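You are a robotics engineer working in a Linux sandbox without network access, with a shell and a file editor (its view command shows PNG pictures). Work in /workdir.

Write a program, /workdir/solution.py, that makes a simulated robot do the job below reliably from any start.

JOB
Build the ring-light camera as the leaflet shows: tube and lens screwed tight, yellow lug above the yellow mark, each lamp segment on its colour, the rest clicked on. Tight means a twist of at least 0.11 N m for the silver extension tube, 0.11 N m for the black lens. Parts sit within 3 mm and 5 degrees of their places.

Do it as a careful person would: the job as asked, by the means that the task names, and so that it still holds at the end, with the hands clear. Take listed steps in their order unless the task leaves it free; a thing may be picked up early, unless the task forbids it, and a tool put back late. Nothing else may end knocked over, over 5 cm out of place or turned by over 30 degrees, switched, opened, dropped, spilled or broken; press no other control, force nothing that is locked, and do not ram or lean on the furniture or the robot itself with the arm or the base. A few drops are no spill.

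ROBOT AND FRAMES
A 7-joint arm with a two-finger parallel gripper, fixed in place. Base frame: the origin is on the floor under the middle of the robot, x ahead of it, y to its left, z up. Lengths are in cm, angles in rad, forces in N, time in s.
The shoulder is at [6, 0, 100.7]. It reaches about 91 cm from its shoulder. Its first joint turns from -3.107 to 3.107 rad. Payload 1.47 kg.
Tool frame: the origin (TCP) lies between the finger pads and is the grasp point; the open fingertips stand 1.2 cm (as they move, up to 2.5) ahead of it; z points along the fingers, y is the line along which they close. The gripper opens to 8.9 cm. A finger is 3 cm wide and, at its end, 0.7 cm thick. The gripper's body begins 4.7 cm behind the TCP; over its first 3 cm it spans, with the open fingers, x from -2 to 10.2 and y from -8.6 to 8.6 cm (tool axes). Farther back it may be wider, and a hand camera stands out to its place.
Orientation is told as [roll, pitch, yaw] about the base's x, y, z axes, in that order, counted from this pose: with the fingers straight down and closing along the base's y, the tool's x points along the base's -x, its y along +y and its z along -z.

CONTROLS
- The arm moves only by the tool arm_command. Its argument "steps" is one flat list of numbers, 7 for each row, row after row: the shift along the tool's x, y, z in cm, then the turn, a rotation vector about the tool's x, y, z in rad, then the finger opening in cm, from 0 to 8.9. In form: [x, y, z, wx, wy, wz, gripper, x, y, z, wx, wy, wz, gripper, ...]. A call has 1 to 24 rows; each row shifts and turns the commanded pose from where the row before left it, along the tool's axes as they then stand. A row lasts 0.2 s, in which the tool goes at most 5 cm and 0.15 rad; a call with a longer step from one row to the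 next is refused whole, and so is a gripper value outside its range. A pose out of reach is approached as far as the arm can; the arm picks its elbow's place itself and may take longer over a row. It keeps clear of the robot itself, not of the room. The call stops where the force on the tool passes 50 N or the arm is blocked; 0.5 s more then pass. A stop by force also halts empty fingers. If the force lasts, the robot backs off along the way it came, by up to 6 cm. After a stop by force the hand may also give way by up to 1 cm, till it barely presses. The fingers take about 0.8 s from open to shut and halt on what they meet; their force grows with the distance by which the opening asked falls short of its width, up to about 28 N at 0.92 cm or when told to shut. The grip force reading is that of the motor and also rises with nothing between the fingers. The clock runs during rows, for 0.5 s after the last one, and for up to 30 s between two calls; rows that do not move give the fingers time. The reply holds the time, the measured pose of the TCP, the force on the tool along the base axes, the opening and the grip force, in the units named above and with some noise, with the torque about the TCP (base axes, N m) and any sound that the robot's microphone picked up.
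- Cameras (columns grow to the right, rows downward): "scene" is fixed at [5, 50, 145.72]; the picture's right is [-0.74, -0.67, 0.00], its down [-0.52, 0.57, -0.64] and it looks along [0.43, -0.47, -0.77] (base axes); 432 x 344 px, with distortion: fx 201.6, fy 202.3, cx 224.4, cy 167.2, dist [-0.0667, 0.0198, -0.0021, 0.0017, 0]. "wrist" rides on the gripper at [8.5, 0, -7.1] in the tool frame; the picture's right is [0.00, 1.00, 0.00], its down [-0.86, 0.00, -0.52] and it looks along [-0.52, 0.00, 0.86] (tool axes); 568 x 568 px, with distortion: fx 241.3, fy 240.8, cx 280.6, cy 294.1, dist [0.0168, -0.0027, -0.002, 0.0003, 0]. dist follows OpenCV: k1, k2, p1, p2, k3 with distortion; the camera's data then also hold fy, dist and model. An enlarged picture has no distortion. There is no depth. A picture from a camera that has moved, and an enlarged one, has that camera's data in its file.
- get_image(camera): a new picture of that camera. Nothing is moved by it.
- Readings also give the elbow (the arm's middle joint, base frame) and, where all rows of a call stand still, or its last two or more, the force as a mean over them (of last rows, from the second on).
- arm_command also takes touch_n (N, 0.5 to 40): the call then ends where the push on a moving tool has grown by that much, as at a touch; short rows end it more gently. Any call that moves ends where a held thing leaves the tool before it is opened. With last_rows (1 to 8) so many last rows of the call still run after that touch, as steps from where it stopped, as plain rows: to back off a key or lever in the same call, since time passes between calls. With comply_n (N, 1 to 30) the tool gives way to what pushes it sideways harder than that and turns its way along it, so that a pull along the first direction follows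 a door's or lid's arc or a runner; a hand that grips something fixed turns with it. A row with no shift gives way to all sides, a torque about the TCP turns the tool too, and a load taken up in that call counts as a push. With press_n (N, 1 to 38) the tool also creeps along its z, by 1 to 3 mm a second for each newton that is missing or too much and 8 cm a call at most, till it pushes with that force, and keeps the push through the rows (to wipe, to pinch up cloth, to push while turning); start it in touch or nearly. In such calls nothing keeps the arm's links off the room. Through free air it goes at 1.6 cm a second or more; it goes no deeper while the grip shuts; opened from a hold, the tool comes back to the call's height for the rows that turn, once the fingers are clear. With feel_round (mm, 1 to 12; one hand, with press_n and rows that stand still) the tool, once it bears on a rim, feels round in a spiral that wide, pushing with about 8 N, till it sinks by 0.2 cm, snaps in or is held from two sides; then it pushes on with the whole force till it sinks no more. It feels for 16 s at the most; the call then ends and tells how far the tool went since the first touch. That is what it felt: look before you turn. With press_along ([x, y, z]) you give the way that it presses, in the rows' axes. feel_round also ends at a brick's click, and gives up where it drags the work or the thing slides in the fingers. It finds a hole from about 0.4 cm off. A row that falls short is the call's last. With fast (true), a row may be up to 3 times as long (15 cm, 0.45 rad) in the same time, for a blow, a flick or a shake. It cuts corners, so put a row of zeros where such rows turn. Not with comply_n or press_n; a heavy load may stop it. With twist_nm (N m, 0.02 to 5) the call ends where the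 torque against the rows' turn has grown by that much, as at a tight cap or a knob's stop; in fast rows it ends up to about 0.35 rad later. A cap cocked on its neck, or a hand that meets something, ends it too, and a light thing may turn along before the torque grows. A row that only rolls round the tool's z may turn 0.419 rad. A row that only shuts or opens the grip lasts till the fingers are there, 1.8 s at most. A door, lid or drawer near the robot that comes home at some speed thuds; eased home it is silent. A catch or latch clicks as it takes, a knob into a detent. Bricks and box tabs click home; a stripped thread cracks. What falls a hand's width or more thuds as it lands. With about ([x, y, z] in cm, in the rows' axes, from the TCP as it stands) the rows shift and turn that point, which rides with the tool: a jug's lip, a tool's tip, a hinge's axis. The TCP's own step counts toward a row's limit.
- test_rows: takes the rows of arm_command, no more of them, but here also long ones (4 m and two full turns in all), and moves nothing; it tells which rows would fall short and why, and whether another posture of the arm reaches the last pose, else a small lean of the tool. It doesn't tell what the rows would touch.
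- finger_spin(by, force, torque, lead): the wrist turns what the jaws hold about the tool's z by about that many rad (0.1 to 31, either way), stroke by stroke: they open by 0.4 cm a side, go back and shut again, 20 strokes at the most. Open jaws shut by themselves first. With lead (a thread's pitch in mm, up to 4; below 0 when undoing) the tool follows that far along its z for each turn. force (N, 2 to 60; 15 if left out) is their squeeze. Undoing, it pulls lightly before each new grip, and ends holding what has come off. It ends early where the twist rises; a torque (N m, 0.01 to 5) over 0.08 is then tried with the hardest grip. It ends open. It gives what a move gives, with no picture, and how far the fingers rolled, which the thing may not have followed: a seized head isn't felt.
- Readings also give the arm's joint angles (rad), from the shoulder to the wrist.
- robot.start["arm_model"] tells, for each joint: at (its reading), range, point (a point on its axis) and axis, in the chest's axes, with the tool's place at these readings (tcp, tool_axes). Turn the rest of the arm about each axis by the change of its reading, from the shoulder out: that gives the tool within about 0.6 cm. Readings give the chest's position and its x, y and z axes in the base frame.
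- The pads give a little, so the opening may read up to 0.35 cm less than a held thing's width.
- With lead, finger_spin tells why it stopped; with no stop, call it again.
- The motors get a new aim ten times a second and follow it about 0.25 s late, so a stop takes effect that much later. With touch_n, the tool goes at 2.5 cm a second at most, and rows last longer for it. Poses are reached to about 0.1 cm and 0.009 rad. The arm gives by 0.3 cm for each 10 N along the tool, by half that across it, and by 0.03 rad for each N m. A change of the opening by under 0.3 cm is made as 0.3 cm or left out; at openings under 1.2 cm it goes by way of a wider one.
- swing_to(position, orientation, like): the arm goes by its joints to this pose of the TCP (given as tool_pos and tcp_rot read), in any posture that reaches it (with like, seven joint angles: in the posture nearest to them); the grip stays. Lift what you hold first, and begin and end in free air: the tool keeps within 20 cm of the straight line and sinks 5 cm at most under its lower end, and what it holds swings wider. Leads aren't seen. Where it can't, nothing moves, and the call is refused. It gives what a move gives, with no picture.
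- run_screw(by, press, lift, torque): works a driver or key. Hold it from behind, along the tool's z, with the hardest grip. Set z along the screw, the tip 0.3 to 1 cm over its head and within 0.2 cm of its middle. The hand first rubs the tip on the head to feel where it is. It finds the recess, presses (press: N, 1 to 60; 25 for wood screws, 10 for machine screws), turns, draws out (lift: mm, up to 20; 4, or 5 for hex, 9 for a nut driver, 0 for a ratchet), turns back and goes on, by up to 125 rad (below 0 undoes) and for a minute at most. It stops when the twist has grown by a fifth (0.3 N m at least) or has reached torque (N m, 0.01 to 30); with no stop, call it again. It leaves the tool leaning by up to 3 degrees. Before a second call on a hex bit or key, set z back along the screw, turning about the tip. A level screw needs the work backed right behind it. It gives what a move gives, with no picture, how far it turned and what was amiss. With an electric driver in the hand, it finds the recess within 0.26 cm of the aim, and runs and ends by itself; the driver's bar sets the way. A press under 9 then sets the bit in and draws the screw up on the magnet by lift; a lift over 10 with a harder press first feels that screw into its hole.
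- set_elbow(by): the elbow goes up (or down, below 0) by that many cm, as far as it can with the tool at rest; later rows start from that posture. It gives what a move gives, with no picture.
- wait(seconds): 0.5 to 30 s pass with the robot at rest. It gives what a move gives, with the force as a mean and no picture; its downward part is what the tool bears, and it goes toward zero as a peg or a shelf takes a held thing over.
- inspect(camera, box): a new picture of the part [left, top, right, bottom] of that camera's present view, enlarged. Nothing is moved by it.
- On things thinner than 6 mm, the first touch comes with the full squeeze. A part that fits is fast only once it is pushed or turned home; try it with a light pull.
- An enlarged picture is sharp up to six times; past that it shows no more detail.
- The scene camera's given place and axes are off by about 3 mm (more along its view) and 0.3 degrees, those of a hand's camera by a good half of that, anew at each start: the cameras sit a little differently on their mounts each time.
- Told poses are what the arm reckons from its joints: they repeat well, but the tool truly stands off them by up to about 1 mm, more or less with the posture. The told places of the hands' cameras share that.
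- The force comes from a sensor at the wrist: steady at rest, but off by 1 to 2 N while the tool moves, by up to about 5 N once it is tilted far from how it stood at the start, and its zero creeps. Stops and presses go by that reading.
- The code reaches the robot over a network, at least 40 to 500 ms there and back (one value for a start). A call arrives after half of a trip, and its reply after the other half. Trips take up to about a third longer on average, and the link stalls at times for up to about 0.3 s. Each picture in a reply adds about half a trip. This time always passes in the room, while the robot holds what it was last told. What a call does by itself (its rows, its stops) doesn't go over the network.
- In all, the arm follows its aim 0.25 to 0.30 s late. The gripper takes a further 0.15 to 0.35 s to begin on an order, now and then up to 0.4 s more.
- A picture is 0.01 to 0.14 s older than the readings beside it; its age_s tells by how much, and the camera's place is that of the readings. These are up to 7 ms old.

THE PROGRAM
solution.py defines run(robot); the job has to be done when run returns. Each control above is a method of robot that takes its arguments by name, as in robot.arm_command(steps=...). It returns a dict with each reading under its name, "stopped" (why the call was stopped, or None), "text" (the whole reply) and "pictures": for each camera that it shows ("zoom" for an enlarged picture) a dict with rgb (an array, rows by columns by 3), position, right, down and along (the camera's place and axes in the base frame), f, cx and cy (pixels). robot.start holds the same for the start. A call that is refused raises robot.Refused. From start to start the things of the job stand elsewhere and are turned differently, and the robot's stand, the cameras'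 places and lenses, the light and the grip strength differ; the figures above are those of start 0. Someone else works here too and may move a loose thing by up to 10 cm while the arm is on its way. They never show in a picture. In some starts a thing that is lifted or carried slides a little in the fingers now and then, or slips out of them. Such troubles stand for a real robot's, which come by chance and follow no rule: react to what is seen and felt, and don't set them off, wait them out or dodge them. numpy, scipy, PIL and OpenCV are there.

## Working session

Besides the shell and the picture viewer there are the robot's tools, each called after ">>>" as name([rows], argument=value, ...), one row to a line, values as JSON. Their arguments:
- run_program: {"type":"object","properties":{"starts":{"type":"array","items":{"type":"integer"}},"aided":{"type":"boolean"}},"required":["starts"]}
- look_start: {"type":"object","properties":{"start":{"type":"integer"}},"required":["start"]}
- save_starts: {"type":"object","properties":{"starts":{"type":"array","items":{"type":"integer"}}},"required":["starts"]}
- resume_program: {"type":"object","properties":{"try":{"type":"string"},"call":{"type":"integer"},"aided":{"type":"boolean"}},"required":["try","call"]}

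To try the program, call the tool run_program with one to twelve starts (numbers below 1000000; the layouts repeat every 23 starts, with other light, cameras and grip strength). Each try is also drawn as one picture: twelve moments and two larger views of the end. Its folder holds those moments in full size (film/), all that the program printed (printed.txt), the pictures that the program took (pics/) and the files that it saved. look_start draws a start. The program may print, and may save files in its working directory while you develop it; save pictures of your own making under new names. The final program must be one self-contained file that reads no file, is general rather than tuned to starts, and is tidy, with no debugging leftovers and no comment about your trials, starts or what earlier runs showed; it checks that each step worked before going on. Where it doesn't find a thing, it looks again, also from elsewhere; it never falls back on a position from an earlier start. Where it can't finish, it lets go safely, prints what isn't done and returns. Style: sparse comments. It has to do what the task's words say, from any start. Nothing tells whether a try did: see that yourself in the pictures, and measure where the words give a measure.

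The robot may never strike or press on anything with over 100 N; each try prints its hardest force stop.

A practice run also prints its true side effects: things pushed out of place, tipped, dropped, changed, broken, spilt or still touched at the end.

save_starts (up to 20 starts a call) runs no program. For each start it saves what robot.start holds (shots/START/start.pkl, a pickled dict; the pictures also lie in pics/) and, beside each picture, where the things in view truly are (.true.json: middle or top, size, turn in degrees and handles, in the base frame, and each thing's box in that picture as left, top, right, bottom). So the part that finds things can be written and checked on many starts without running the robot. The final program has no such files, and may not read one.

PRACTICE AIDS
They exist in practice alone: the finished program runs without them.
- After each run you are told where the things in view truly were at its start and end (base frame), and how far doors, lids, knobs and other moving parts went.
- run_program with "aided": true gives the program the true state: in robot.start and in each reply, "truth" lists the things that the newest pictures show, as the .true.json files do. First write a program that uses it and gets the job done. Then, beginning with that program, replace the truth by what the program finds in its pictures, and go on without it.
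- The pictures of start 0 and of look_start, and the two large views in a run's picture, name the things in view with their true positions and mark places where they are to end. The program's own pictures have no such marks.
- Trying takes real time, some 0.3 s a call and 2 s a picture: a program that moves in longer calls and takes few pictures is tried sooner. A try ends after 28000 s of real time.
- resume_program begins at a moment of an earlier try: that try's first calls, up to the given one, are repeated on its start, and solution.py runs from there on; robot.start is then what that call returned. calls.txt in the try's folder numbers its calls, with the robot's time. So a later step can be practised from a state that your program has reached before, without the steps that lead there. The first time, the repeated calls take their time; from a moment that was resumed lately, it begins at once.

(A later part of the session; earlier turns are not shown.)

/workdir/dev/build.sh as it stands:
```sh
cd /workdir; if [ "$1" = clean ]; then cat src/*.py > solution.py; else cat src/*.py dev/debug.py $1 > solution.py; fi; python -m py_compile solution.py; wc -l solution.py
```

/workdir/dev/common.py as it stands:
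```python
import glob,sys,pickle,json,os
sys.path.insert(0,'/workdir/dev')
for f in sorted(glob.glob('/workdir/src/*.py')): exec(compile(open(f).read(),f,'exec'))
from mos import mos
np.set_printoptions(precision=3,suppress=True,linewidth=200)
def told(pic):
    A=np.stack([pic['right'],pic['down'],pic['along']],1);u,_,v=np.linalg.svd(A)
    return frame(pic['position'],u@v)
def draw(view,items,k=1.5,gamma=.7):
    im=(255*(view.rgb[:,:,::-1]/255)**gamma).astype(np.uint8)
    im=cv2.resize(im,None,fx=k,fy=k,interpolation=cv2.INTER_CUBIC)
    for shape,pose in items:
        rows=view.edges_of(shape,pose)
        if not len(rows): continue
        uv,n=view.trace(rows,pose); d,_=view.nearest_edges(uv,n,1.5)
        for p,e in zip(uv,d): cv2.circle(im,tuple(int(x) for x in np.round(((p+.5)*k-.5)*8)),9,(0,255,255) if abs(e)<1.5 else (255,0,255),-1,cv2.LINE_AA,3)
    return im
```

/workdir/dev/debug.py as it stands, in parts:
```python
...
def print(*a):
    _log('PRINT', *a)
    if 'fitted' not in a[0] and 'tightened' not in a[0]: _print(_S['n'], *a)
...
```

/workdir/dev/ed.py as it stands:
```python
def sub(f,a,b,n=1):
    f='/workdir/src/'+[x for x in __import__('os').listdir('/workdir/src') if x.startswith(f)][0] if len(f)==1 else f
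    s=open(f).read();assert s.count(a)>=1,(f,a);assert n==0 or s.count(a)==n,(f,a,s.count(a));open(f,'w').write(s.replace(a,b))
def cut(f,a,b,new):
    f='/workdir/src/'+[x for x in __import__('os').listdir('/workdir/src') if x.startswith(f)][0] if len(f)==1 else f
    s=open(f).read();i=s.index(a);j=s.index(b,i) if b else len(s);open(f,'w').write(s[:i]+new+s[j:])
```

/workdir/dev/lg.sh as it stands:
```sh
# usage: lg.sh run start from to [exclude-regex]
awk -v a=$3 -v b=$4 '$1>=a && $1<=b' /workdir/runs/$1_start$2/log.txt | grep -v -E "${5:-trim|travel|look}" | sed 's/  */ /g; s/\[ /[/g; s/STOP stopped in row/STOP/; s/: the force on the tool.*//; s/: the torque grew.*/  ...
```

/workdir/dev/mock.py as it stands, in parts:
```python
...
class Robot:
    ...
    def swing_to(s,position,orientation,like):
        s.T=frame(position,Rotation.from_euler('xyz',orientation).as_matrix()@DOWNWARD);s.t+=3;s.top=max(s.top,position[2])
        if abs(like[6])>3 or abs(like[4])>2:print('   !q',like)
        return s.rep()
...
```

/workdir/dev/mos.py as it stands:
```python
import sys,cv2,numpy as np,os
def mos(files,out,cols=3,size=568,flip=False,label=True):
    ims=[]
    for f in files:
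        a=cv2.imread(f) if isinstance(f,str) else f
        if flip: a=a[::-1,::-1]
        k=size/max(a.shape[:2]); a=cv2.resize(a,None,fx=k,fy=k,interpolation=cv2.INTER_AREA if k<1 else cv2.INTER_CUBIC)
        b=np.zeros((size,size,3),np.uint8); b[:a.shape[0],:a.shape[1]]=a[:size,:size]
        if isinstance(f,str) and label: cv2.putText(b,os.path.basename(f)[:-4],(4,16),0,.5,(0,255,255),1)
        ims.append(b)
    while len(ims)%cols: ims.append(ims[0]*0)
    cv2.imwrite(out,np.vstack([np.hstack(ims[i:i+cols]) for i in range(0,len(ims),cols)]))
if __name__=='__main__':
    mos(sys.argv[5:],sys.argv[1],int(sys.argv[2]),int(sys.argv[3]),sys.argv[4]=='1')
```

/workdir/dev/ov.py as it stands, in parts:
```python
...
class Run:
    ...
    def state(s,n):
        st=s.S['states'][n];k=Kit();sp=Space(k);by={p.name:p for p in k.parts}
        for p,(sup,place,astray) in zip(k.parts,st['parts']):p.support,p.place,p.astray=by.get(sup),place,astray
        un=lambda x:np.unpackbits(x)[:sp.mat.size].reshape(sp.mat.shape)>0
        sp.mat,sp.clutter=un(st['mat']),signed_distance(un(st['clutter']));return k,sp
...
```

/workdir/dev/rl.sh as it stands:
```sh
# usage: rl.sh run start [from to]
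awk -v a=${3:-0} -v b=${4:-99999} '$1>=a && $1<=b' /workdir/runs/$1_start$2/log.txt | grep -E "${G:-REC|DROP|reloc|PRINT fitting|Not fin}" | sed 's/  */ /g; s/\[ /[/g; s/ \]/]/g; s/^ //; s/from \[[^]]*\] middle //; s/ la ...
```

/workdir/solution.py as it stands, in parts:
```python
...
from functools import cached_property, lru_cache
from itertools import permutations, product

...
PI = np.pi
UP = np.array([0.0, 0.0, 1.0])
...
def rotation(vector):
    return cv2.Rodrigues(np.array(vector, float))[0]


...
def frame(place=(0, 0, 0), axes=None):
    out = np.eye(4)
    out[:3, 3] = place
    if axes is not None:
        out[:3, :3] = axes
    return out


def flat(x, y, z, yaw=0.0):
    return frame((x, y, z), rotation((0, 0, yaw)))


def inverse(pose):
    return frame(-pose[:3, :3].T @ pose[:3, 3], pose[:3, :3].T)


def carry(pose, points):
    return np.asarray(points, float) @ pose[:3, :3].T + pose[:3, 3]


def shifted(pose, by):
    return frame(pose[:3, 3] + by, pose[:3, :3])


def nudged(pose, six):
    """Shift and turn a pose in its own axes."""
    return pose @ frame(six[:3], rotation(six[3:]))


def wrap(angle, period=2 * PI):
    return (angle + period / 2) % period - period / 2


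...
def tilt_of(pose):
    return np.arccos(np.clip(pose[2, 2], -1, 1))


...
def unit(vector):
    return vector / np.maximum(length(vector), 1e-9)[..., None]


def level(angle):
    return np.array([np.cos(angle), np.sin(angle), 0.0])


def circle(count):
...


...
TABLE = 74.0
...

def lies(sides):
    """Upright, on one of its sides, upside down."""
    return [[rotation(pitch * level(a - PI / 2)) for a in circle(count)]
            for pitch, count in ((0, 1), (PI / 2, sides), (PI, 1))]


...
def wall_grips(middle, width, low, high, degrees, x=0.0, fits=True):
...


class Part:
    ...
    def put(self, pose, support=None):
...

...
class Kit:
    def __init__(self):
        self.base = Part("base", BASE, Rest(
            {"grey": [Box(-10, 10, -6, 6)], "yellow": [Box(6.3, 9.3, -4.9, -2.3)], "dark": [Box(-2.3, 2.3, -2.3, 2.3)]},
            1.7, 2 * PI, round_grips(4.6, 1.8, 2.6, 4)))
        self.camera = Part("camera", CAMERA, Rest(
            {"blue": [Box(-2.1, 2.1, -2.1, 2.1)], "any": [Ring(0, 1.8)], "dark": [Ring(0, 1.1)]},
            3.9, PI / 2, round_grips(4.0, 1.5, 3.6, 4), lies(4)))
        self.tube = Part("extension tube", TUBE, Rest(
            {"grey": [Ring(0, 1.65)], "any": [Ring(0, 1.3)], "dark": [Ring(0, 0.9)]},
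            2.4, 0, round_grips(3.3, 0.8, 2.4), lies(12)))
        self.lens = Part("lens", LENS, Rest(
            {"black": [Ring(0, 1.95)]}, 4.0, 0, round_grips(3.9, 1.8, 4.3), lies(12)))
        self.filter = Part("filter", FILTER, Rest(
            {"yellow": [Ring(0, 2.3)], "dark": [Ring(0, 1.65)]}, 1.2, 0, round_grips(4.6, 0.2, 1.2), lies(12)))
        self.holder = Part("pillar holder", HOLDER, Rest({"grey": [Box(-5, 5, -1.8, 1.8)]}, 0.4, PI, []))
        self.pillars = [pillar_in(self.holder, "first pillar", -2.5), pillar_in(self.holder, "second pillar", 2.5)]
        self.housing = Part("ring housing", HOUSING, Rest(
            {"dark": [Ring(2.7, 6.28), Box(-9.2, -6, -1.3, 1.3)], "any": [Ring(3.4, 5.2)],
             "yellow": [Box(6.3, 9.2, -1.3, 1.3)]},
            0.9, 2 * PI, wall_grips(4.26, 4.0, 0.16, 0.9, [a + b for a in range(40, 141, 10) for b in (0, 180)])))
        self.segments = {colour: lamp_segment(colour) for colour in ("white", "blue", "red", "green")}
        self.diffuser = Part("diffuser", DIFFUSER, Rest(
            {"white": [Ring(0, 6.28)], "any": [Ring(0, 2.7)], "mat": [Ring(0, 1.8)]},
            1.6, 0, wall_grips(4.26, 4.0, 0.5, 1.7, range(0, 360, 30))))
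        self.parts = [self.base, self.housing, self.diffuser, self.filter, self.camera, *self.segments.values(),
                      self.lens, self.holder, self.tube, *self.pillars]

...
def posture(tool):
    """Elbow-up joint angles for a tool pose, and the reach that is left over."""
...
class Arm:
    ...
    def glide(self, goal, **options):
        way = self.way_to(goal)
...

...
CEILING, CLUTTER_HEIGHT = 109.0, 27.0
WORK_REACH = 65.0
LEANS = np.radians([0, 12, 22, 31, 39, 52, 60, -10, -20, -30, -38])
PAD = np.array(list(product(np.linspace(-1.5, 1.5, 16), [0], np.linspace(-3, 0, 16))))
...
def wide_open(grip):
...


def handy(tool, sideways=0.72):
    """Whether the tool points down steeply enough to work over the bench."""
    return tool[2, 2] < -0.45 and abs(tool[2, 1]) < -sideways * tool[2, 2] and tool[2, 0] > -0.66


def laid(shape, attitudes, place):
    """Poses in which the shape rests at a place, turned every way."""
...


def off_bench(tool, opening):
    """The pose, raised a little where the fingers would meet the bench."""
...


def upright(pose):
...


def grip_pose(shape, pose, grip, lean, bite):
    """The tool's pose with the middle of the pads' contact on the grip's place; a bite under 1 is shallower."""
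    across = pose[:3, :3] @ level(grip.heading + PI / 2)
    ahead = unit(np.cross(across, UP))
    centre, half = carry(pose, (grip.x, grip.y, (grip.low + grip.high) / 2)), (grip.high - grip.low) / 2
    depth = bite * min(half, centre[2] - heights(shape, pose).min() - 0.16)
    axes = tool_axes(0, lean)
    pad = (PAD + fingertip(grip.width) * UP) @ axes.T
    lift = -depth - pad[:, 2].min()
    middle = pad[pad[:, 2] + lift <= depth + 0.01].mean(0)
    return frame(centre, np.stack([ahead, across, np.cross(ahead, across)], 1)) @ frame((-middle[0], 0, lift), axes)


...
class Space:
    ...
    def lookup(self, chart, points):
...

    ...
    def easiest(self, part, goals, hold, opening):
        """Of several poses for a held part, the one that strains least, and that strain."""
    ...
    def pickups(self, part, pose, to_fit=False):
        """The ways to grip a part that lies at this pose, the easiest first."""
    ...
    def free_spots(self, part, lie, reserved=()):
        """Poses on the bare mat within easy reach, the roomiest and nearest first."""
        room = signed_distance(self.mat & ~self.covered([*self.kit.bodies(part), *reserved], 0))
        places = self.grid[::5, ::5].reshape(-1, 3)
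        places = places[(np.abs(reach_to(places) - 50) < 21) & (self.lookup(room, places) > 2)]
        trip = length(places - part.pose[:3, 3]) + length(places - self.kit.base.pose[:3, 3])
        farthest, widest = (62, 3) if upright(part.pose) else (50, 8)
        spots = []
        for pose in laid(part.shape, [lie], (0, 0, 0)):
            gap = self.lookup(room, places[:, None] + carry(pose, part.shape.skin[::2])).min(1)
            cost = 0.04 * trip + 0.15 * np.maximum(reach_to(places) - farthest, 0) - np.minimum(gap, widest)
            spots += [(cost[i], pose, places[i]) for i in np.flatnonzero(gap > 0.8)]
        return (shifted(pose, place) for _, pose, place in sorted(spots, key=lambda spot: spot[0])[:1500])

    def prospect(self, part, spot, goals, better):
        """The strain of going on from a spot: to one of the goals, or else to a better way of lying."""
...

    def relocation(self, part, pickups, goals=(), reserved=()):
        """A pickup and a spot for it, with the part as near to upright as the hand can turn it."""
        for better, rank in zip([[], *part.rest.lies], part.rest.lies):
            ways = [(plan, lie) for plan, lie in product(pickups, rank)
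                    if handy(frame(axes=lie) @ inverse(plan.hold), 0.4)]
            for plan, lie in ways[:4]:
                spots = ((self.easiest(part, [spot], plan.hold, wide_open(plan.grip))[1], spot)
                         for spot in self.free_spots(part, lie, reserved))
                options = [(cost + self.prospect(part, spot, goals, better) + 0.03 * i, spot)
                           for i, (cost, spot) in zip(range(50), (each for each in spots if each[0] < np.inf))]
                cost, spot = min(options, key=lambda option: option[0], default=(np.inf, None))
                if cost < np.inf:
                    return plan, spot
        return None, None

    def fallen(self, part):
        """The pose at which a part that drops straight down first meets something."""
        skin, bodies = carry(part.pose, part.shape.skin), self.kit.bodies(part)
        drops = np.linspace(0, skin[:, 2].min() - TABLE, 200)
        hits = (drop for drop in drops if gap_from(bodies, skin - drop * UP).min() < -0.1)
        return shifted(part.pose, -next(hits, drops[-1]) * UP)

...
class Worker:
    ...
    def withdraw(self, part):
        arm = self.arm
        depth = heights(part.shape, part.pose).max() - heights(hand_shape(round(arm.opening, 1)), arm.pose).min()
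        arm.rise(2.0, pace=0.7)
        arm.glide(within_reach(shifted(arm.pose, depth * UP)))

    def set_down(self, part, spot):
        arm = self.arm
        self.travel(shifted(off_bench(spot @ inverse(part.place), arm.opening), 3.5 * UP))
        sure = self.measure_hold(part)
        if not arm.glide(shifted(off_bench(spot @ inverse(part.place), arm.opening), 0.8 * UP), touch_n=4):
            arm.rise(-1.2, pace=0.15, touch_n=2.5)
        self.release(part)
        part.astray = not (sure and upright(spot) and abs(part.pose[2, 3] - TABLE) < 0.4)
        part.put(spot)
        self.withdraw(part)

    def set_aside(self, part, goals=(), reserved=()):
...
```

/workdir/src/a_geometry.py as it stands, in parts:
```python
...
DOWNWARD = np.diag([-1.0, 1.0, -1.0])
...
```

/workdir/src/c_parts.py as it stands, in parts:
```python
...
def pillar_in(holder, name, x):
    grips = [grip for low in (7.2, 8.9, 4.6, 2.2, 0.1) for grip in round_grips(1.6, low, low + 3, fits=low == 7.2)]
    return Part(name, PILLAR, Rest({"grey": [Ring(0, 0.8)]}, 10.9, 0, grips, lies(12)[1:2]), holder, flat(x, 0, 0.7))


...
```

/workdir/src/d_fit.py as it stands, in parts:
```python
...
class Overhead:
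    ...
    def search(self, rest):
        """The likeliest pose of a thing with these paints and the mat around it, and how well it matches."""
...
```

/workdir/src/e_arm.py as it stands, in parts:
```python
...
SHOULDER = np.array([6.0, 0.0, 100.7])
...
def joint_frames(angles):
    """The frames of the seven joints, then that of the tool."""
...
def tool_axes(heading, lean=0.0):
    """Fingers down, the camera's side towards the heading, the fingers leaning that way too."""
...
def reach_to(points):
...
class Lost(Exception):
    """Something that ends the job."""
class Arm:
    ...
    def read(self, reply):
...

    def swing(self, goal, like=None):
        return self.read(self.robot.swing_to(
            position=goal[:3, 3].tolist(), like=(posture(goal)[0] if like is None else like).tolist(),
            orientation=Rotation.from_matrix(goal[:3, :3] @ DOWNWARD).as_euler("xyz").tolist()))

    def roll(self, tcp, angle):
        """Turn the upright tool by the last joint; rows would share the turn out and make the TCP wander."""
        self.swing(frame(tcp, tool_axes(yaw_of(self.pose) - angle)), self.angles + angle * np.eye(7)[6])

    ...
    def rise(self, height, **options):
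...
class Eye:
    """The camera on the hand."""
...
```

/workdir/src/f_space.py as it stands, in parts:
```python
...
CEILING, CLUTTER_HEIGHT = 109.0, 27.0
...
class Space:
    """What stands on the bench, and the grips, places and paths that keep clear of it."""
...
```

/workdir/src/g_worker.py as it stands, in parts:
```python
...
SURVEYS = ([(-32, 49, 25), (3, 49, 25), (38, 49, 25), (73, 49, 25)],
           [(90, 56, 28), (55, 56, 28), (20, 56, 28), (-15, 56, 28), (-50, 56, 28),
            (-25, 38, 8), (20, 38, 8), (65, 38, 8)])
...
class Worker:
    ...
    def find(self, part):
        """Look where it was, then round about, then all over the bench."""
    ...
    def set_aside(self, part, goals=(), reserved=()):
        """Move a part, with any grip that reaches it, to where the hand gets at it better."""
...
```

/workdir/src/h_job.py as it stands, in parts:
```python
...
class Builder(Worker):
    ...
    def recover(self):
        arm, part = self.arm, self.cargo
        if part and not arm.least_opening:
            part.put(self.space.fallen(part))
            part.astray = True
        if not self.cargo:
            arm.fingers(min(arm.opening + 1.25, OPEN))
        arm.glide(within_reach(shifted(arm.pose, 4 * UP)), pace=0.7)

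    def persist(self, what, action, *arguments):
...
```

```bash
cd /workdir/dev && cp ../solution.py ../old/solution_clean_046.py && python - <<'E'
from ed import *
sub('c','''def lies(sides):
    """Upright, on one of its sides, upside down."""
    return [[rotation(pitch * level(a - PI / 2)) for a in circle(count)]
            for pitch, count in ((0, 1), (PI / 2, sides), (PI, 1))]
''','''def lies(sides, slope=PI / 2):
    """Upright, on one of its sides or leaning on its rim, upside down."""
    return [[rotation(pitch * level(a - PI / 2)) for a in circle(count)]
            for pitch, count in ((0, 1), (slope, sides), (PI, 1))]
''')
sub('c','''            0.9, 2 * PI, wall_grips(4.26, 4.0, 0.16, 0.9, [a + b for a in range(40, 141, 10) for b in (0, 180)])))
''','''            0.9, 2 * PI, wall_grips(4.26, 4.0, 0.16, 0.9, [*range(40, 141, 10), *range(220, 321, 10)]), lies(12, 1.2)))
''')
sub('c','''range(0, 360, 30))))''','''range(0, 360, 30)), lies(12, 1.2)))''')
sub('f','''WORK_REACH = 65.0
''','''WORK_REACH, BACK_OFF = 65.0, 11.0
''')
sub('f','''    """Whether the tool points down steeply enough to work over the bench."""
    return tool[2, 2] < -0.45 and abs(tool[2, 1]) < -sideways * tool[2, 2] and tool[2, 0] > -0.66
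''','''    """Whether the tool points down steeply enough to work over the bench, with its camera clear of it."""
    steepness = -tool[2, 2]
    return steepness > 0.45 and abs(tool[2, 1]) < sideways * steepness and carry(tool, (10.7, 0, -6.4))[2] > TABLE + 0.6
''')
sub('f','''def grip_pose(''','''def leaning(pose):
    return bool(0.1 < abs(wrap(tilt_of(pose), PI)) < 1.4)


def at_rest(shape, pose):
    """A part that is let go while it leans on its rim comes down flat."""
    skin = carry(pose, shape.skin)
    foot = skin[skin[:, 2].argmin()]
    fall = leaning(pose) * wrap(tilt_of(pose), PI) * unit(np.cross(pose[:3, 2], UP))
    return frame(foot, rotation(fall)) @ shifted(pose, -foot)


def grip_pose(''')
sub('f','''            gap = self.lookup(room, places[:, None] + carry(pose, part.shape.skin[::2])).min(1)
''','''            gap = self.lookup(room, places[:, None] + carry(at_rest(part.shape, pose), part.shape.skin[::2])).min(1)
''')
cut('f','''    def relocation(self''','''    def fallen(self''','''    def relocation(self, part, pickups, goals=(), reserved=()):
        """A pickup and a spot for it, with the part as near to upright as the hand can turn it."""
        for better, rank in zip([[], *part.rest.lies], part.rest.lies):
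            poses = [laid(part.shape, [lie], TABLE * UP)[0] for lie in rank]
            ways = ((plan, pose) for plan, pose in product(pickups, poses)
                    if handy(off_bench(pose @ inverse(plan.hold), plan.grip.width), 0.4))
            for plan, pose in islice(ways, 4):
                holds = [plan.hold] + [shifted(plan.hold, BACK_OFF * UP)] * leaning(pose)
                spots = ((sum(self.easiest(part, [spot], hold, wide_open(plan.grip))[1] for hold in holds), spot)
                         for spot in self.free_spots(part, pose[:3, :3], reserved))
                options = [(cost + self.prospect(part, at_rest(part.shape, spot), goals, better) + 0.03 * i, spot)
                           for i, (cost, spot) in enumerate(islice((each for each in spots if each[0] < np.inf), 50))]
                cost, spot = min(options, key=lambda option: option[0], default=(np.inf, None))
                if cost < np.inf:
                    return plan, spot
        return None, None

''')
sub('a','import permutations, product','import islice, permutations, product')
sub('g','''        part.put(spot)
        self.withdraw(part)
''','''        part.put(at_rest(part.shape, spot))
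        if leaning(spot):
            arm.glide(arm.pose @ frame(-BACK_OFF * UP), pace=0.5, touch_n=8)
        self.withdraw(part)
''')
sub('g','''shifted(arm.pose, depth * UP)''','''shifted(arm.pose, max(depth, 0) * UP)''')
E
cat > t12.py <<'E'
from ov import *
import time
R=Run(sys.argv[1]);ns=sorted(R.S['states']);rng=np.random.default_rng(1)
n=[n for n in ns if R.S['states'][n]['fitted']==6][0]
for name in ('housing','diffuser'):
  for trial in range(3):
    k,sp=R.state(n);part=getattr(k,name)
    spots=list(islice(sp.free_spots(part,part.rest.lies[2][0]),1500));pose=spots[rng.integers(len(spots))] if trial else nudged(part.pose,(0,0,part.shape.height,PI,0,0))
    part.put(pose);goals=[k.base.pose@flat(0,0,13 if name=='housing' else 13.4,a) for a in (circle(12) if name=='diffuser' else [0])]
    for stage in range(3):
        t=time.time();plan,spot=sp.relocation(part,sp.pickups(part,part.pose),goals)
        if plan is None: print(name,'none',part.pose[:3,3],'%.0fs'%(time.time()-t));break
        a,b=[p@inverse(plan.hold) for p in (part.pose,spot)]
        print(name,part.pose[:2,3].round(),'->',spot[:2,3].round(),'tilt %.0f lean %.0f %.0f side %.2f'%(*np.degrees([tilt_of(spot),np.arcsin(a[2,0]),np.arcsin(b[2,0])]),b[2,1]),posture(b)[0][4:].round(1),'grip %.0f cost %.1f %.0fs'%(np.degrees(np.arctan2(plan.grip.y,plan.grip.x)),plan.cost,time.time()-t))
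        part.put(at_rest(part.shape,spot))
        if upright(part.pose):break
E
python t12.py 045_72
```

```text
housing [ 51. -15.] -> [45. 24.] tilt 69 lean 52 -58 side -0.16 [-0.8  1.5 -0.7] grip -40 cost 3.4 10s
housing [ 56. -24.] -> [44. 20.] tilt 69 lean 52 -58 side 0.16 [-0.6  1.6 -0.2] grip -50 cost 3.7 9s
housing [ 51. -20.] -> [46. 26.] tilt 69 lean 52 -58 side -0.16 [-0.8  1.5 -0.7] grip 80 cost 3.4 10s
diffuser [60. 45.] -> [46. 34.] tilt 69 lean 60 -51 side 0.00 [-0.8  1.4 -0.6] grip 150 cost 4.8 30s
diffuser [50. 34.] -> [40. 37.] tilt 69 lean 60 -51 side 0.00 [0.7 1.4 0.6] grip -60 cost 4.3 26s
diffuser [50. 46.] -> [46. 34.] tilt 69 lean 60 -51 side 0.00 [-0.8  1.4 -0.6] grip 0 cost 4.6 38s
```

```bash
cd /workdir/dev && cat > x4.py <<'E'
# ---- turn the rings upside down, then let the program right them
def _build(self):
    self.arm.rise(SHOULDER[2] + 6 - self.arm.pose[2, 3])
    self.persist("looking round", self.survey, SURVEYS[0]); self.persist("checking the camera", self.calibrate)
    self.persist("drawing the base near", self.draw_base_near)
    for part in (self.kit.housing, self.kit.diffuser):
        rest, prospect = part.rest, Space.prospect
        def flip():
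            for _ in range(3):
                self.find(part)
                if tilt_of(part.pose) > 2: return
                self.set_aside(part)
        part.rest = rest._replace(lies=lies(12, PI - 1.2)[1::-1]); Space.prospect = lambda s, p, spot, *a: 0.3 * abs(reach_to(spot[:3, 3]) - 58)
        self.persist('flip', flip); print(f'{part.name} tilt {np.degrees(tilt_of(part.pose)):.0f}')
        part.rest, Space.prospect = rest, prospect
        def right():
            for _ in range(3):
                self.find(part)
                if tilt_of(part.pose) < 0.1: return
                self.set_aside(part, [self.kit.base.pose @ flat(0, 0, 13)])
        self.persist('right', right); print(f'{part.name} tilt {np.degrees(tilt_of(part.pose)):.0f}')
Builder.build = _build
Builder.left_to_do = lambda s: []
_l2 = Eye.look
def _ll(self, *a, **k):
    if _S['pic'] == 60:
        _S['pic'] += 1; raise Lost('dev limit')
    return _l2(self, *a, **k)
Eye.look = _ll
E
python - <<'E'
from common import *
for lean in (-40,-58):
  for h in (0,.7,1.5,2.3,2.8):
    t=frame((50,0,82),tool_axes(h,np.radians(lean)));q,s=posture(t);print(lean,h,q.round(2),round(s,1),np.abs(joint_frames(q)[-1]-t).max().round(2))
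E
python -c "
import pickle,glob;s=pickle.load(open(sorted(glob.glob('/workdir/shots/*/start.pkl'))[0],'rb'));print([j['range'] for j in s['arm_model']['joints']])" 2>&1 | tail -1; cd ..; sh dev/build.sh dev/x4.py
```

```text
-40 0 [-0.    0.66  0.    1.56  0.    1.61  0.  ] 10.6 0.0
-40 0.7 [ 0.18  0.57  0.    1.73 -0.33  1.47 -0.38] 13.7 0.0
-40 1.5 [ 0.29  0.33  0.    2.15 -0.75  1.09 -0.71] 23.1 0.0
-40 2.3 [ 0.16  0.08  0.    2.52 -1.4   0.58 -0.91] 33.0 0.11
-40 2.8 [-0.05  0.05  0.    2.57 -2.25  0.24 -0.9 ] 34.2 1.44
-58 0 [-0.    1.    0.    1.11  0.    2.05  0.  ] 4.0 0.0
-58 0.7 [ 0.23  0.84  0.    1.41 -0.41  1.84 -0.37] 8.0 0.0
-58 1.5 [ 0.41  0.5   0.    2.02 -0.88  1.37 -0.56] 20.0 0.0
-58 2.3 [ 0.34  0.17  0.    2.54 -1.66  0.91 -0.51] 33.5 0.03
-58 2.8 [ 0.13  0.05  0.    2.68 -2.47  0.67 -0.3 ] 37.5 0.02
KeyError: 'joints'
1799 solution.py
```

>>> run_program(starts=[88,84,89,90], aided=true)

```text
start 88: the program ran to its end; ended at 586 s after 279 calls; force stops 0; side effects: none; picture: runs/047_start88/film.png
truly, at the start (base frame, cm): camera base middle [70.2, -15.0, 75.4], turned -99.0 degrees; ring housing middle [71.3, -40.6, 74.6], turned -87.0 degrees; white lamp segment middle [59.2, -34.4, 74.5], turned 172.0 degrees; blue lamp segment middle [50.7, -21.3, 74.5], turned 91.0 degrees; red lamp segment middle [48.0, -34.2, 74.5], turned -131.0 degrees; green lamp segment middle [58.8, -44.6, 74.5], turned 87.0 degrees; blue camera middle [47.8, -3.9, 76.2], turned -56.0 degrees; silver extension tube middle [56.9, -1.2, 75.2], turned -58.0 degrees; black lens middle [68.7, 29.9, 76.3], turned 96.0 degrees; brass-rimmed filter middle [62.6, 20.4, 74.6], turned 76.0 degrees; pillar middle [67.6, 5.5, 80.9],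 turned -90.0 degrees; pillar middle [67.6, 0.5, 80.9], turned -90.0 degrees; white diffuser ring middle [87.9, 10.2, 74.8], turned -162.0 degrees
truly, at the end (base frame, cm): camera base middle [68.7, -15.0, 75.4], turned -99.0 degrees; ring housing middle [53.2, 14.0, 74.6], turned 153.0 degrees; white lamp segment middle [59.2, -34.4, 74.5], turned 172.0 degrees; blue lamp segment middle [50.7, -21.3, 74.5], turned 91.0 degrees; red lamp segment middle [48.0, -34.2, 74.5], turned -131.0 degrees; green lamp segment middle [58.8, -44.6, 74.5], turned 87.0 degrees; blue camera middle [47.8, -4.0, 76.2], turned -57.0 degrees; silver extension tube middle [56.9, -1.4, 75.2], turned -60.0 degrees; black lens middle [68.7, 29.9, 76.3], turned 96.0 degrees; brass-rimmed filter middle [62.6, 20.4, 74.6], turned 76.0 degrees; pillar middle [67.6, 5.5, 80.9], turned -90.0 degrees; pillar middle [67.6, 0.5, 80.9], turned -90.0 degrees; white diffuser ring middle [51.3, 29.7, 74.8], turned 22.0 degrees
169 ring housing tilt 180
205 ring housing tilt 0
217 flip: it found no way there; nothing moved
218 flip: it found no way there; nothing moved
237 diffuser tilt 180
276 Stopped: dev limit.
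277 The ring-light camera is built.
calls 277 t 586.1

start 84: the program ran to its end; ended at 651 s after 257 calls; force stops 0; side effects: none; picture: runs/047_start84/film.png
truly, at the start (base frame, cm): camera base middle [40.5, 22.9, 75.4], turned 40.0 degrees; ring housing middle [72.1, 15.5, 74.6], turned -78.0 degrees; white lamp segment middle [60.4, 26.7, 74.5], turned 170.0 degrees; blue lamp segment middle [27.8, 40.5, 74.5], turned -107.0 degrees; red lamp segment middle [52.4, -0.4, 74.5], turned -68.0 degrees; green lamp segment middle [74.3, -6.7, 74.5], turned 124.0 degrees; blue camera middle [41.0, 53.9, 76.2], turned -20.0 degrees; silver extension tube middle [55.2, 43.5, 75.2], turned 28.0 degrees; black lens middle [18.2, 36.3, 76.3], turned -134.0 degrees; brass-rimmed filter middle [18.2, 48.1, 74.6], turned 178.0 degrees; pillar middle [36.8, 44.6, 80.9], turned -45.0 degrees; pillar middle [40.4, 41.1, 80.9], turned -45.0 degrees; white diffuser ring middle [27.3, 62.1, 74.8], turned -63.0 degrees
truly, at the end (base frame, cm): camera base middle [40.5, 22.9, 75.4], turned 40.0 degrees; ring housing middle [70.6, 2.5, 74.6], turned -130.0 degrees; white lamp segment middle [60.4, 26.7, 74.5], turned 170.0 degrees; blue lamp segment middle [27.8, 40.5, 74.5], turned -107.0 degrees; red lamp segment middle [52.4, -0.4, 74.5], turned -68.0 degrees; green lamp segment middle [74.3, -6.7, 74.5], turned 124.0 degrees; blue camera middle [41.0, 53.9, 76.2], turned -20.0 degrees; silver extension tube middle [55.2, 43.5, 75.2], turned 28.0 degrees; black lens middle [18.2, 36.3, 76.3], turned -134.0 degrees; brass-rimmed filter middle [18.2, 48.1, 74.6], turned 178.0 degrees; pillar middle [36.8, 44.6, 80.9], turned -45.0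 degrees; pillar middle [40.4, 41.1, 80.9], turned -45.0 degrees; white diffuser ring middle [56.1, 13.2, 74.8], turned 60.0 degrees
97 flip: it found no way there; nothing moved
98 flip: it found no way there; nothing moved
99 flip: it found no way there; nothing moved
100 flip: it found no way there; nothing moved
101 flip: it found no way there; nothing moved
119 ring housing tilt 178
173 ring housing tilt 0
187 flip: it found no way there; nothing moved
188 flip: it found no way there; nothing moved
189 flip: it found no way there; nothing moved
190 flip: it found no way there; nothing moved
191 flip: it found no way there; nothing moved
210 diffuser tilt 180
246 diffuser tilt 0
247 The ring-light camera is built.
calls 247 t 650.9

start 89: the program ran to its end; ended at 448 s after 173 calls; force stops 0; side effects: rc housing is still touched; picture: runs/047_start89/film.png
truly, at the start (base frame, cm): camera base middle [58.7, 22.5, 75.4], turned -139.0 degrees; ring housing middle [91.0, 1.3, 74.6], turned -151.0 degrees; white lamp segment middle [73.8, 8.8, 74.5], turned -175.0 degrees; blue lamp segment middle [74.9, 18.3, 74.5], turned 48.0 degrees; red lamp segment middle [59.2, -6.5, 74.5], turned 121.0 degrees; green lamp segment middle [71.4, -10.6, 74.5], turned -57.0 degrees; blue camera middle [58.6, 5.8, 76.2], turned -13.0 degrees; silver extension tube middle [38.9, 26.8, 75.2], turned 117.0 degrees; black lens middle [31.6, 29.8, 76.3], turned 76.0 degrees; brass-rimmed filter middle [47.7, 47.2, 74.6], turned 80.0 degrees; pillar middle [47.4, 34.0, 80.9], turned -45.0 degrees; pillar middle [51.0, 30.5, 80.9], turned -45.0 degrees; white diffuser ring middle [27.2, 41.3, 74.8], turned 135.0 degrees
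truly, at the end (base frame, cm): camera base middle [58.7, 22.5, 75.4], turned -139.0 degrees; ring housing middle [33.6, 6.5, 135.9], turned -44.0 degrees; white lamp segment middle [74.7, 8.5, 74.5], turned 172.0 degrees; blue lamp segment middle [74.9, 18.3, 74.5], turned 48.0 degrees; red lamp segment middle [59.2, -6.5, 74.5], turned 121.0 degrees; green lamp segment middle [71.4, -10.6, 74.5], turned -57.0 degrees; blue camera middle [58.9, 6.2, 76.2], turned -19.0 degrees; silver extension tube middle [38.9, 26.8, 75.2], turned 117.0 degrees; black lens middle [31.6, 29.8, 76.3], turned 76.0 degrees; brass-rimmed filter middle [47.7, 47.2, 74.6], turned 80.0 degrees; pillar middle [47.4, 34.0, 80.9], turned -45.0 degrees; pillar middle [51.0, 30.5, 80.9], turned -45.0 degrees; white diffuser ring middle [27.2, 41.3, 74.8], turned 135.0 degrees
106 ring housing tilt 173
125 right: it slipped out of the fingers
145 right: it found no way there; nothing moved
146 right: it found no way there; nothing moved
147 right: it found no way there; nothing moved
148 right: it found no way there; nothing moved
149 right: it found no way there; nothing moved
150 right: it found no way there; nothing moved
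151 right: it found no way there; nothing moved
151 Stopped: right failed again and again.
151 standing clear: it found no way there; nothing moved
152 standing clear: it found no way there; nothing moved
153 standing clear: it found no way there; nothing moved
154 standing clear: it found no way there; nothing moved
155 standing clear: it found no way there; nothing moved
156 standing clear: it found no way there; nothing moved
157 standing clear: it found no way there; nothing moved
158 standing clear: it found no way there; nothing moved
158 Stopped: standing clear failed again and again.
158 The ring-light camera is built.
calls 158 t 442.4

start 90: the program ran to its end; ended at 455 s after 193 calls; force stops 0; side effects: none; picture: runs/047_start90/film.png
truly, at the start (base frame, cm): camera base middle [52.6, 0.7, 75.4], turned -89.0 degrees; ring housing middle [54.8, -27.1, 74.6], turned -84.0 degrees; white lamp segment middle [30.9, -1.8, 74.5], turned 97.0 degrees; blue lamp segment middle [49.4, -43.3, 74.5], turned -5.0 degrees; red lamp segment middle [37.5, -16.2, 74.5], turned 53.0 degrees; green lamp segment middle [41.4, -34.2, 74.5], turned -145.0 degrees; blue camera middle [62.2, 18.7, 76.2], turned -77.0 degrees; silver extension tube middle [39.4, 0.2, 75.2], turned 121.0 degrees; black lens middle [35.9, 13.2, 76.3], turned 105.0 degrees; brass-rimmed filter middle [35.1, 44.4, 74.6], turned 172.0 degrees; pillar middle [52.6, 20.5, 80.9], turned -90.0 degrees; pillar middle [52.6, 15.5, 80.9], turned -90.0 degrees; white diffuser ring middle [56.7, 35.1, 74.8], turned -128.0 degrees
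truly, at the end (base frame, cm): camera base middle [52.6, 0.7, 75.4], turned -89.0 degrees; ring housing middle [36.7, 33.3, 74.6], turned -65.0 degrees; white lamp segment middle [30.9, -1.8, 74.5], turned 97.0 degrees; blue lamp segment middle [49.4, -43.3, 74.5], turned -5.0 degrees; red lamp segment middle [37.5, -16.2, 74.5], turned 53.0 degrees; green lamp segment middle [41.4, -34.2, 74.5], turned -145.0 degrees; blue camera middle [62.2, 18.7, 76.2], turned -77.0 degrees; silver extension tube middle [39.4, 0.2, 75.2], turned 121.0 degrees; black lens middle [35.9, 13.2, 76.3], turned 105.0 degrees; brass-rimmed filter middle [35.3, 44.9, 74.6], turned 171.0 degrees; pillar middle [52.6, 20.5, 80.9], turned -90.0 degrees; pillar middle [52.6, 15.5, 80.9], turned -90.0 degrees; white diffuser ring middle [51.9, -20.2, 74.8], turned -176.0 degrees
61 ring housing tilt 179
115 ring housing tilt 0
127 flip: it found no way there; nothing moved
128 flip: it found no way there; nothing moved
129 flip: it found no way there; nothing moved
147 diffuser tilt 180
165 right: it found no way there; nothing moved
166 right: it found no way there; nothing moved
187 diffuser tilt 0
188 The ring-light camera is built.
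calls 188 t 455.4
```

```bash
cd /workdir && sh dev/rl.sh 047 89 60 146 | cut -c1-110; W=95 sh dev/lg.sh 047 89 119 126 "trim|look|PRINT"; echo; W=95 sh dev/lg.sh 047 89 143 148 "trim|look|PRINT"; echo; W=95 sh dev/lg.sh 047 84 96 110 "trim|look|PRINT"; cd dev; python -c "
import pickle,glob;s=pickle.load(open(sorted(glob.glob('/workdir/shots/*/start.pkl'))[0],'rb'));m=s['arm_model'];import re;print(re.findall(r'range.: (\[[^]]*\])',str(m)))"
```

```text
60 REC ring housing [67.75 1.9 74.73] tilt 170 q 0.00 18.2s
78 REC ring housing [62.47 5.98 77.73] tilt 31 q 0.85 20.0s
78 RELOC lean 22 -> -58, tilt 31 -> 111 at [42. 10.] cost 2.7
106 REC ring housing [49.63 8.82 75.18] tilt 173 q 0.83 17.6s
115 REC ring housing [49.63 8.8 75.15] tilt 173 q 0.83 19.7s
115 RELOC lean 52 -> -54, tilt 173 -> 69 at [37.5 16.] cost 3.9
136 REC ring housing [49.02 8.53 74.57] tilt 179 q 0.84 23.4s
136 RELOC lean 52 -> -58, tilt 179 -> 69 at [34.5 19.] cost 3.4
146 RELOC lean 52 -> -58, tilt 180 -> 69 at [40.5 16.] cost 0.0
119 FIT measure HOUSING [49.63 8.77 75.79] -45.3 d [0.06 0.02 0.04] [0.1 -1. -0.4] q 0.83 0.3s
120 set_aside.grasp.glide [44.87 9.29 80.12] W [0 1 0 -11 0 -4] op 5.48 q7 2.77 
121 set_aside.grasp.glide [45.19 9.19 77.07] W [0 1 0 -10 0 -6] op 5.48 q7 2.83 
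123 set_aside.grasp.fingers [45.05 9.31 77.03] W [0 0 0 -7 -6 -17] op 3.76 q7 2.83 
124 right.set_aside.rise [45.13 9.32 79.51] W [0 0 -2 -11 5 -6] op 3.69 q7 2.78 
125 set_down.travel.glide [45.05 9.29 92.84] W [0 0 0 -10 -3 -2] op 1.44 q7 2.56 STOP 6: the he
126 _build.recover.fingers [45.06 9.3 92.87] W [0 0 0 -8 0 -5] op 2.68 q7 2.56 

143 set_aside.grasp.fingers [46.08 5.32 77.01] W [-1 1 2 -1 -18 6] op 3.6 q7 -2.74 
144 right.set_aside.rise [46.16 5.26 79.4 ] W [0 1 -1 -12 0 1] op 3.56 q7 -2.71 
145 set_down.travel.glide [46.11 5.32 86.9 ] W [0 1 -1 -12 0 1] op 3.56 q7 -2.63 
146 _build.recover.glide [46.18 5.26 90.85] W [0 1 -2 -11 2 0] op 3.56 q7 -2.59 
146 ## relocation lean 52 -> -58, tilt 180 -> 69 at [40.5 16. ] cost 0.0
147 _build.recover.glide [46.08 5.31 94.85] W [0 0 -1 -11 1 0] op 3.56 q7 -2.55 
147 ## relocation lean 52 -> -58, tilt 180 -> 69 at [40.5 16. ] cost 0.0
148 _build.recover.glide [46.08 5.27 98.82] W [0 1 -1 -11 0 -1] op 3.56 q7 -2.50 
148 ## relocation lean 52 -> -58, tilt 180 -> 69 at [40.5 16. ] cost 0.0

96 flip.set_aside.rise [53.97 14.17 79.45] W [0 0 -1 6 1 -3] op 3.49 q7 2.64 
97 set_down.travel.glide [53.99 14.2 91.52] W [0 0 -1 7 1 -3] op 3.49 q7 2.55 
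98 _build.recover.glide [54.05 14.19 95.48] W [0 0 -1 4 1 -2] op 3.44 q7 2.50 
98 ## relocation lean 52 -> -58, tilt 0 -> 111 at [60. 14.5] cost 0.0
99 _build.recover.glide [54.01 14.23 99.36] W [0 0 -2 2 1 -3] op 3.44 q7 2.44 
99 ## relocation lean 52 -> -58, tilt 0 -> 111 at [58.5 17.5] cost 0.0
100 _build.recover.glide [54.07 14.27 103.38] W [0 0 -1 4 1 -3] op 3.49 q7 2.37 
100 ## relocation lean 52 -> -58, tilt 0 -> 111 at [58.5 17.5] cost 0.0
101 _build.recover.glide [53.65 14.13 107.38] W [0 0 -1 7 0 -3] op 3.44 q7 2.28 
101 ## relocation lean 52 -> -58, tilt 0 -> 111 at [58.5 17.5] cost 0.0
102 _build.recover.glide [51.87 13.53 111.37] W [0 0 -2 7 1 -5] op 3.44 q7 2.23 
102 ## relocation lean 52 -> -58, tilt 0 -> 111 at [58.5 17.5] cost 0.0
103 set_down.travel.swing [56.12 13. 85.53] W [1 0 -2 -5 14 1] op 3.16 q7 0.53 
105 FIT measure_hold HOUSING [58.56 17.63 86.48] 116.5 d [-0.03 -0.07 0.22] [1.6 0.1 -0. ] q 0.
106 unload.set_down.glide [56.16 12.78 82.88] W [0 0 -2 -3 10 -3] op 3.16 q7 0.51 
107 unload.set_down.rise [56.15 12.82 82.02] W [0 -1 0 -4 11 -1] op 3.16 q7 0.50 STOP 8
108 set_down.release.fingers [56.15 12.81 82.01] W [1 -1 0 0 8 -4] op 4.4 q7 0.50 
109 unload.set_down.glide [59.89 4.05 87.48] W [0 0 0 0 7 0] op 4.4 q7 0.57 
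110 set_down.withdraw.rise [59.92 4.05 89.53] W [0 0 0 -2 8 1] op 4.4 q7 0.60 
['[[-3.05433, 3.05433]']
```

```bash
cd /workdir/dev && python - <<'E'
from ed import *
cut('e','''    def swing(self''','''    def roll(self''','''    def swing(self, goal, like=None, splits=2):
        """Go by the joints; a swing that is refused as too wide is made in halves."""
        like = posture(goal)[0] if like is None else like
        try:
            return self.read(self.robot.swing_to(
                position=goal[:3, 3].tolist(), like=like.tolist(),
                orientation=Rotation.from_matrix(goal[:3, :3] @ DOWNWARD).as_euler("xyz").tolist()))
        except self.robot.Refused:
            if not splits:
                raise
        halfway = (self.angles + like) / 2
        return self.swing(joint_frames(halfway)[-1], halfway, splits - 1) or self.swing(goal, like, splits - 1)

''')
sub('h','''shifted(arm.pose, 4 * UP)), pace=0.7)''','''shifted(arm.pose, np.clip(CEILING - arm.pose[2, 3], 0, 4) * UP)), pace=0.7)''')
E
cat > fl.py <<'E'
import re,sys,glob
for d in sorted(glob.glob(f'/workdir/runs/{sys.argv[1]}_start*')):
    L=[re.sub(r' +',' ',l).replace('[ ','[').replace(' ]',']').strip() for l in open(d+'/log.txt')];cur=None
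    for l in L:
        if 'relocation' in l:m=re.search(r'lean (\S+) -> (\S+), tilt (\d+) -> (69|111)',l);cur=m and [d[-2:],l.split()[0],'lean',*m.groups()]
        elif cur:
            if 'measure_hold' in l and 'FIT' in l:cur.append(re.search(r'\] (\[[^]]*\] q \S+)',l).group(1))
            if 'grasp.fingers' in l or 'set_down.rise' in l:cur.append(re.search(r'op \S+',l).group(0)[3:])
            if 'HEARD' in l:cur.append(l.split()[2].split('.')[-1]+':'+l.split('HEARD')[1][:8])
            if 'PRINT' in l and 'no way' not in l:cur.append(l.split('PRINT')[1][:30])
            if ' REC ' in l:
                a,b=[[float(x) for x in g.split()] for g in re.findall(r'\[([^]]*)\]',l)];print(*cur,'off %.1f'%((a[0]-b[0])**2+(a[1]-b[1])**2)**.5,re.search(r'tilt.* q \S+',l).group(0));cur=None
E
python fl.py 047; cd ..; W=100 sh dev/lg.sh 047 89 40 52 "trim|look|PRINT|travel"
```

```text
84 33 lean 52 -59 0 111 5.47 3.64 [-0.6 -0.5 -0.6] q 0.96 3.64 off 3.3 tilt 168 q 0.12
84 102 lean 52 -58 0 111 [1.6 0.1 -0.] q 0.95 3.16 off 3.8 tilt 178 q 0.85
84 128 lean 52 -59 179 69 5.52 3.64 [0.3 -0.3 -0.7] q 0.92 3.64 off 3.2 tilt 163 q 0.00
84 192 lean 60 -51 0 111 [-0.2 0. -0.] q 0.91 3.77 off 1.2 tilt 180 q 0.96
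84 219 lean 60 -51 179 69 5.45 3.68 [0.4 0.5 0.] q 0.93 3.68 off 1.7 tilt 1 q 0.96
88 49 lean 52 -58 0 111 5.52 3.6 [0.4 -0.6 0.3] q 0.94 3.6 off 2.6 tilt 153 q 0.00
88 105 lean 52 -58 0 111 5.52 3.56 [-0.7 -0.5 -0.4] q 0.94 3.56 off 2.6 tilt 150 q 0.00
88 149 lean -36 54 23 111 5.47 3.64 [0.1 -0.2 -0.2] q 0.82 3.64  ring housing tilt 180 off 1.7 tilt 179 q 0.85
88 178 lean 52 -58 179 69 5.52 3.64 [-1.1 1.6 -0.1] q 0.90 3.6 off 1.5 tilt 0 q 0.91
88 219 lean 59 -52 0 111 [-0.2 -0.3 -0.] q 0.88 3.77 off 1.6 tilt 180 q 0.96
89 32 lean 52 -58 0 111 5.48 3.56 [-1.2 -0.5 0.3] q 0.97 3.56 off 0.5 tilt 170 q 0.00
89 78 lean 22 -58 31 111 5.48 3.69 [2.2 -1.5 -5.4] q 0.91 3.69 off 2.9 tilt 173 q 0.83
89 115 lean 52 -54 173 69 5.48 3.76  right: it slipped out of the  off 0.8 tilt 179 q 0.84
90 34 lean 52 -58 0 111 5.47 3.57 [-0.8 -0.2 0.] q 0.90 3.53 off 3.0 tilt 179 q 0.86
90 70 lean 52 -58 179 69 5.47 3.69 [-0.4 0. 1.2] q 0.85 3.65 off 3.0 tilt 151 q 0.00
90 130 lean 60 -51 0 111 [-0.6 0.9 -0.] q 0.91 3.72 off 1.5 tilt 180 q 0.96
90 167 lean 60 -51 180 69 [0.8 3. 0.] q 0.94 3.65 off 2.7 tilt 1 q 0.95
40 flip.set_aside.rise [87.71 4.03 79.27] W [0 0 -2 5 -2 -1] op 3.56 q7 -1.62 
46 FIT measure_hold HOUSING [67.44 8.44 86.5 ] -87.0 d [0.08 -0.01 0.06] [-1.2 -0.5 0.3] q 0.97 0.2s
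47 set_aside.set_down.glide [71.6 5.39 84.2 ] W [0 0 -1 -13 -9 -6] op 3.56 q7 0.76 
48 set_aside.set_down.rise [71.68 5.36 83.44] W [0 0 0 -1 -6 -4] op 3.56 q7 0.75 STOP 8
49 set_down.release.fingers [71.61 5.39 83.41] W [0 0 0 -4 -4 -4] op 4.8 q7 0.74 
50 set_aside.set_down.glide [69.89 -4. 88.98] W [0 0 0 -5 -2 -3] op 4.8 q7 0.78 
51 set_down.withdraw.rise [69.86 -3.97 90.97] W [0 0 0 -4 -3 -4] op 4.8 q7 0.81 
```

```bash
cd /workdir/dev && python - <<'E'
from ed import *
sub('c','''    return [[rotation(pitch * level(a - PI / 2)) for a in circle(count)]
            for pitch, count in ((0, 1), (slope, sides), (PI, 1))]
''','''    return [[rotation(pitch * level(a - PI / 2)) for a in angles] for pitch, angles in ((0, [0]), (slope, sides), (PI, [0]))]
'''.replace(" for pitch, angles","\n            for pitch, angles"))
sub('c','def lies(sides, slope','def lies(sides=circle(12), slope')
sub('c','''*range(220, 321, 10)]), lies(12, 1.2)))''','''*range(220, 321, 10)]),
            lies(np.radians([55, 125, 235, 305]), 1.2)))''')
sub('c','lies(12, 1.2)','lies(slope=1.2)')
sub('c','lies(12)','lies()',0);sub('c','lies(4)','lies(circle(4))');sub('c','lies(1)','lies([0])')
sub('/workdir/dev/x4.py','lies(12, PI - 1.2)','lies(np.radians([55, 125, 235, 305] if part is self.kit.housing else [0,90]), PI - 1.2)')
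sub('/workdir/dev/x4.py','(self.kit.housing, self.kit.diffuser)','(self.kit.housing, self.kit.housing)')
E
python t12.py 045_73 | head -3; cd ..; sh dev/build.sh dev/x4.py
```

```text
housing [79. 12.] -> [32. 36.] tilt 180 lean -0 -0 side -0.00 [0.  0.5 1.5] grip -120 cost 0.7 118s
housing [32. 36.] -> [30. 34.] tilt 69 lean 60 -51 side 0.08 [-0.4  1.6 -0.2] grip -140 cost 4.0 10s
housing [68. 10.] -> [30. 37.] tilt 180 lean 0 0 side 0.00 [-0.   0.5 -0.7] grip 140 cost 0.1 109s
1808 solution.py
```

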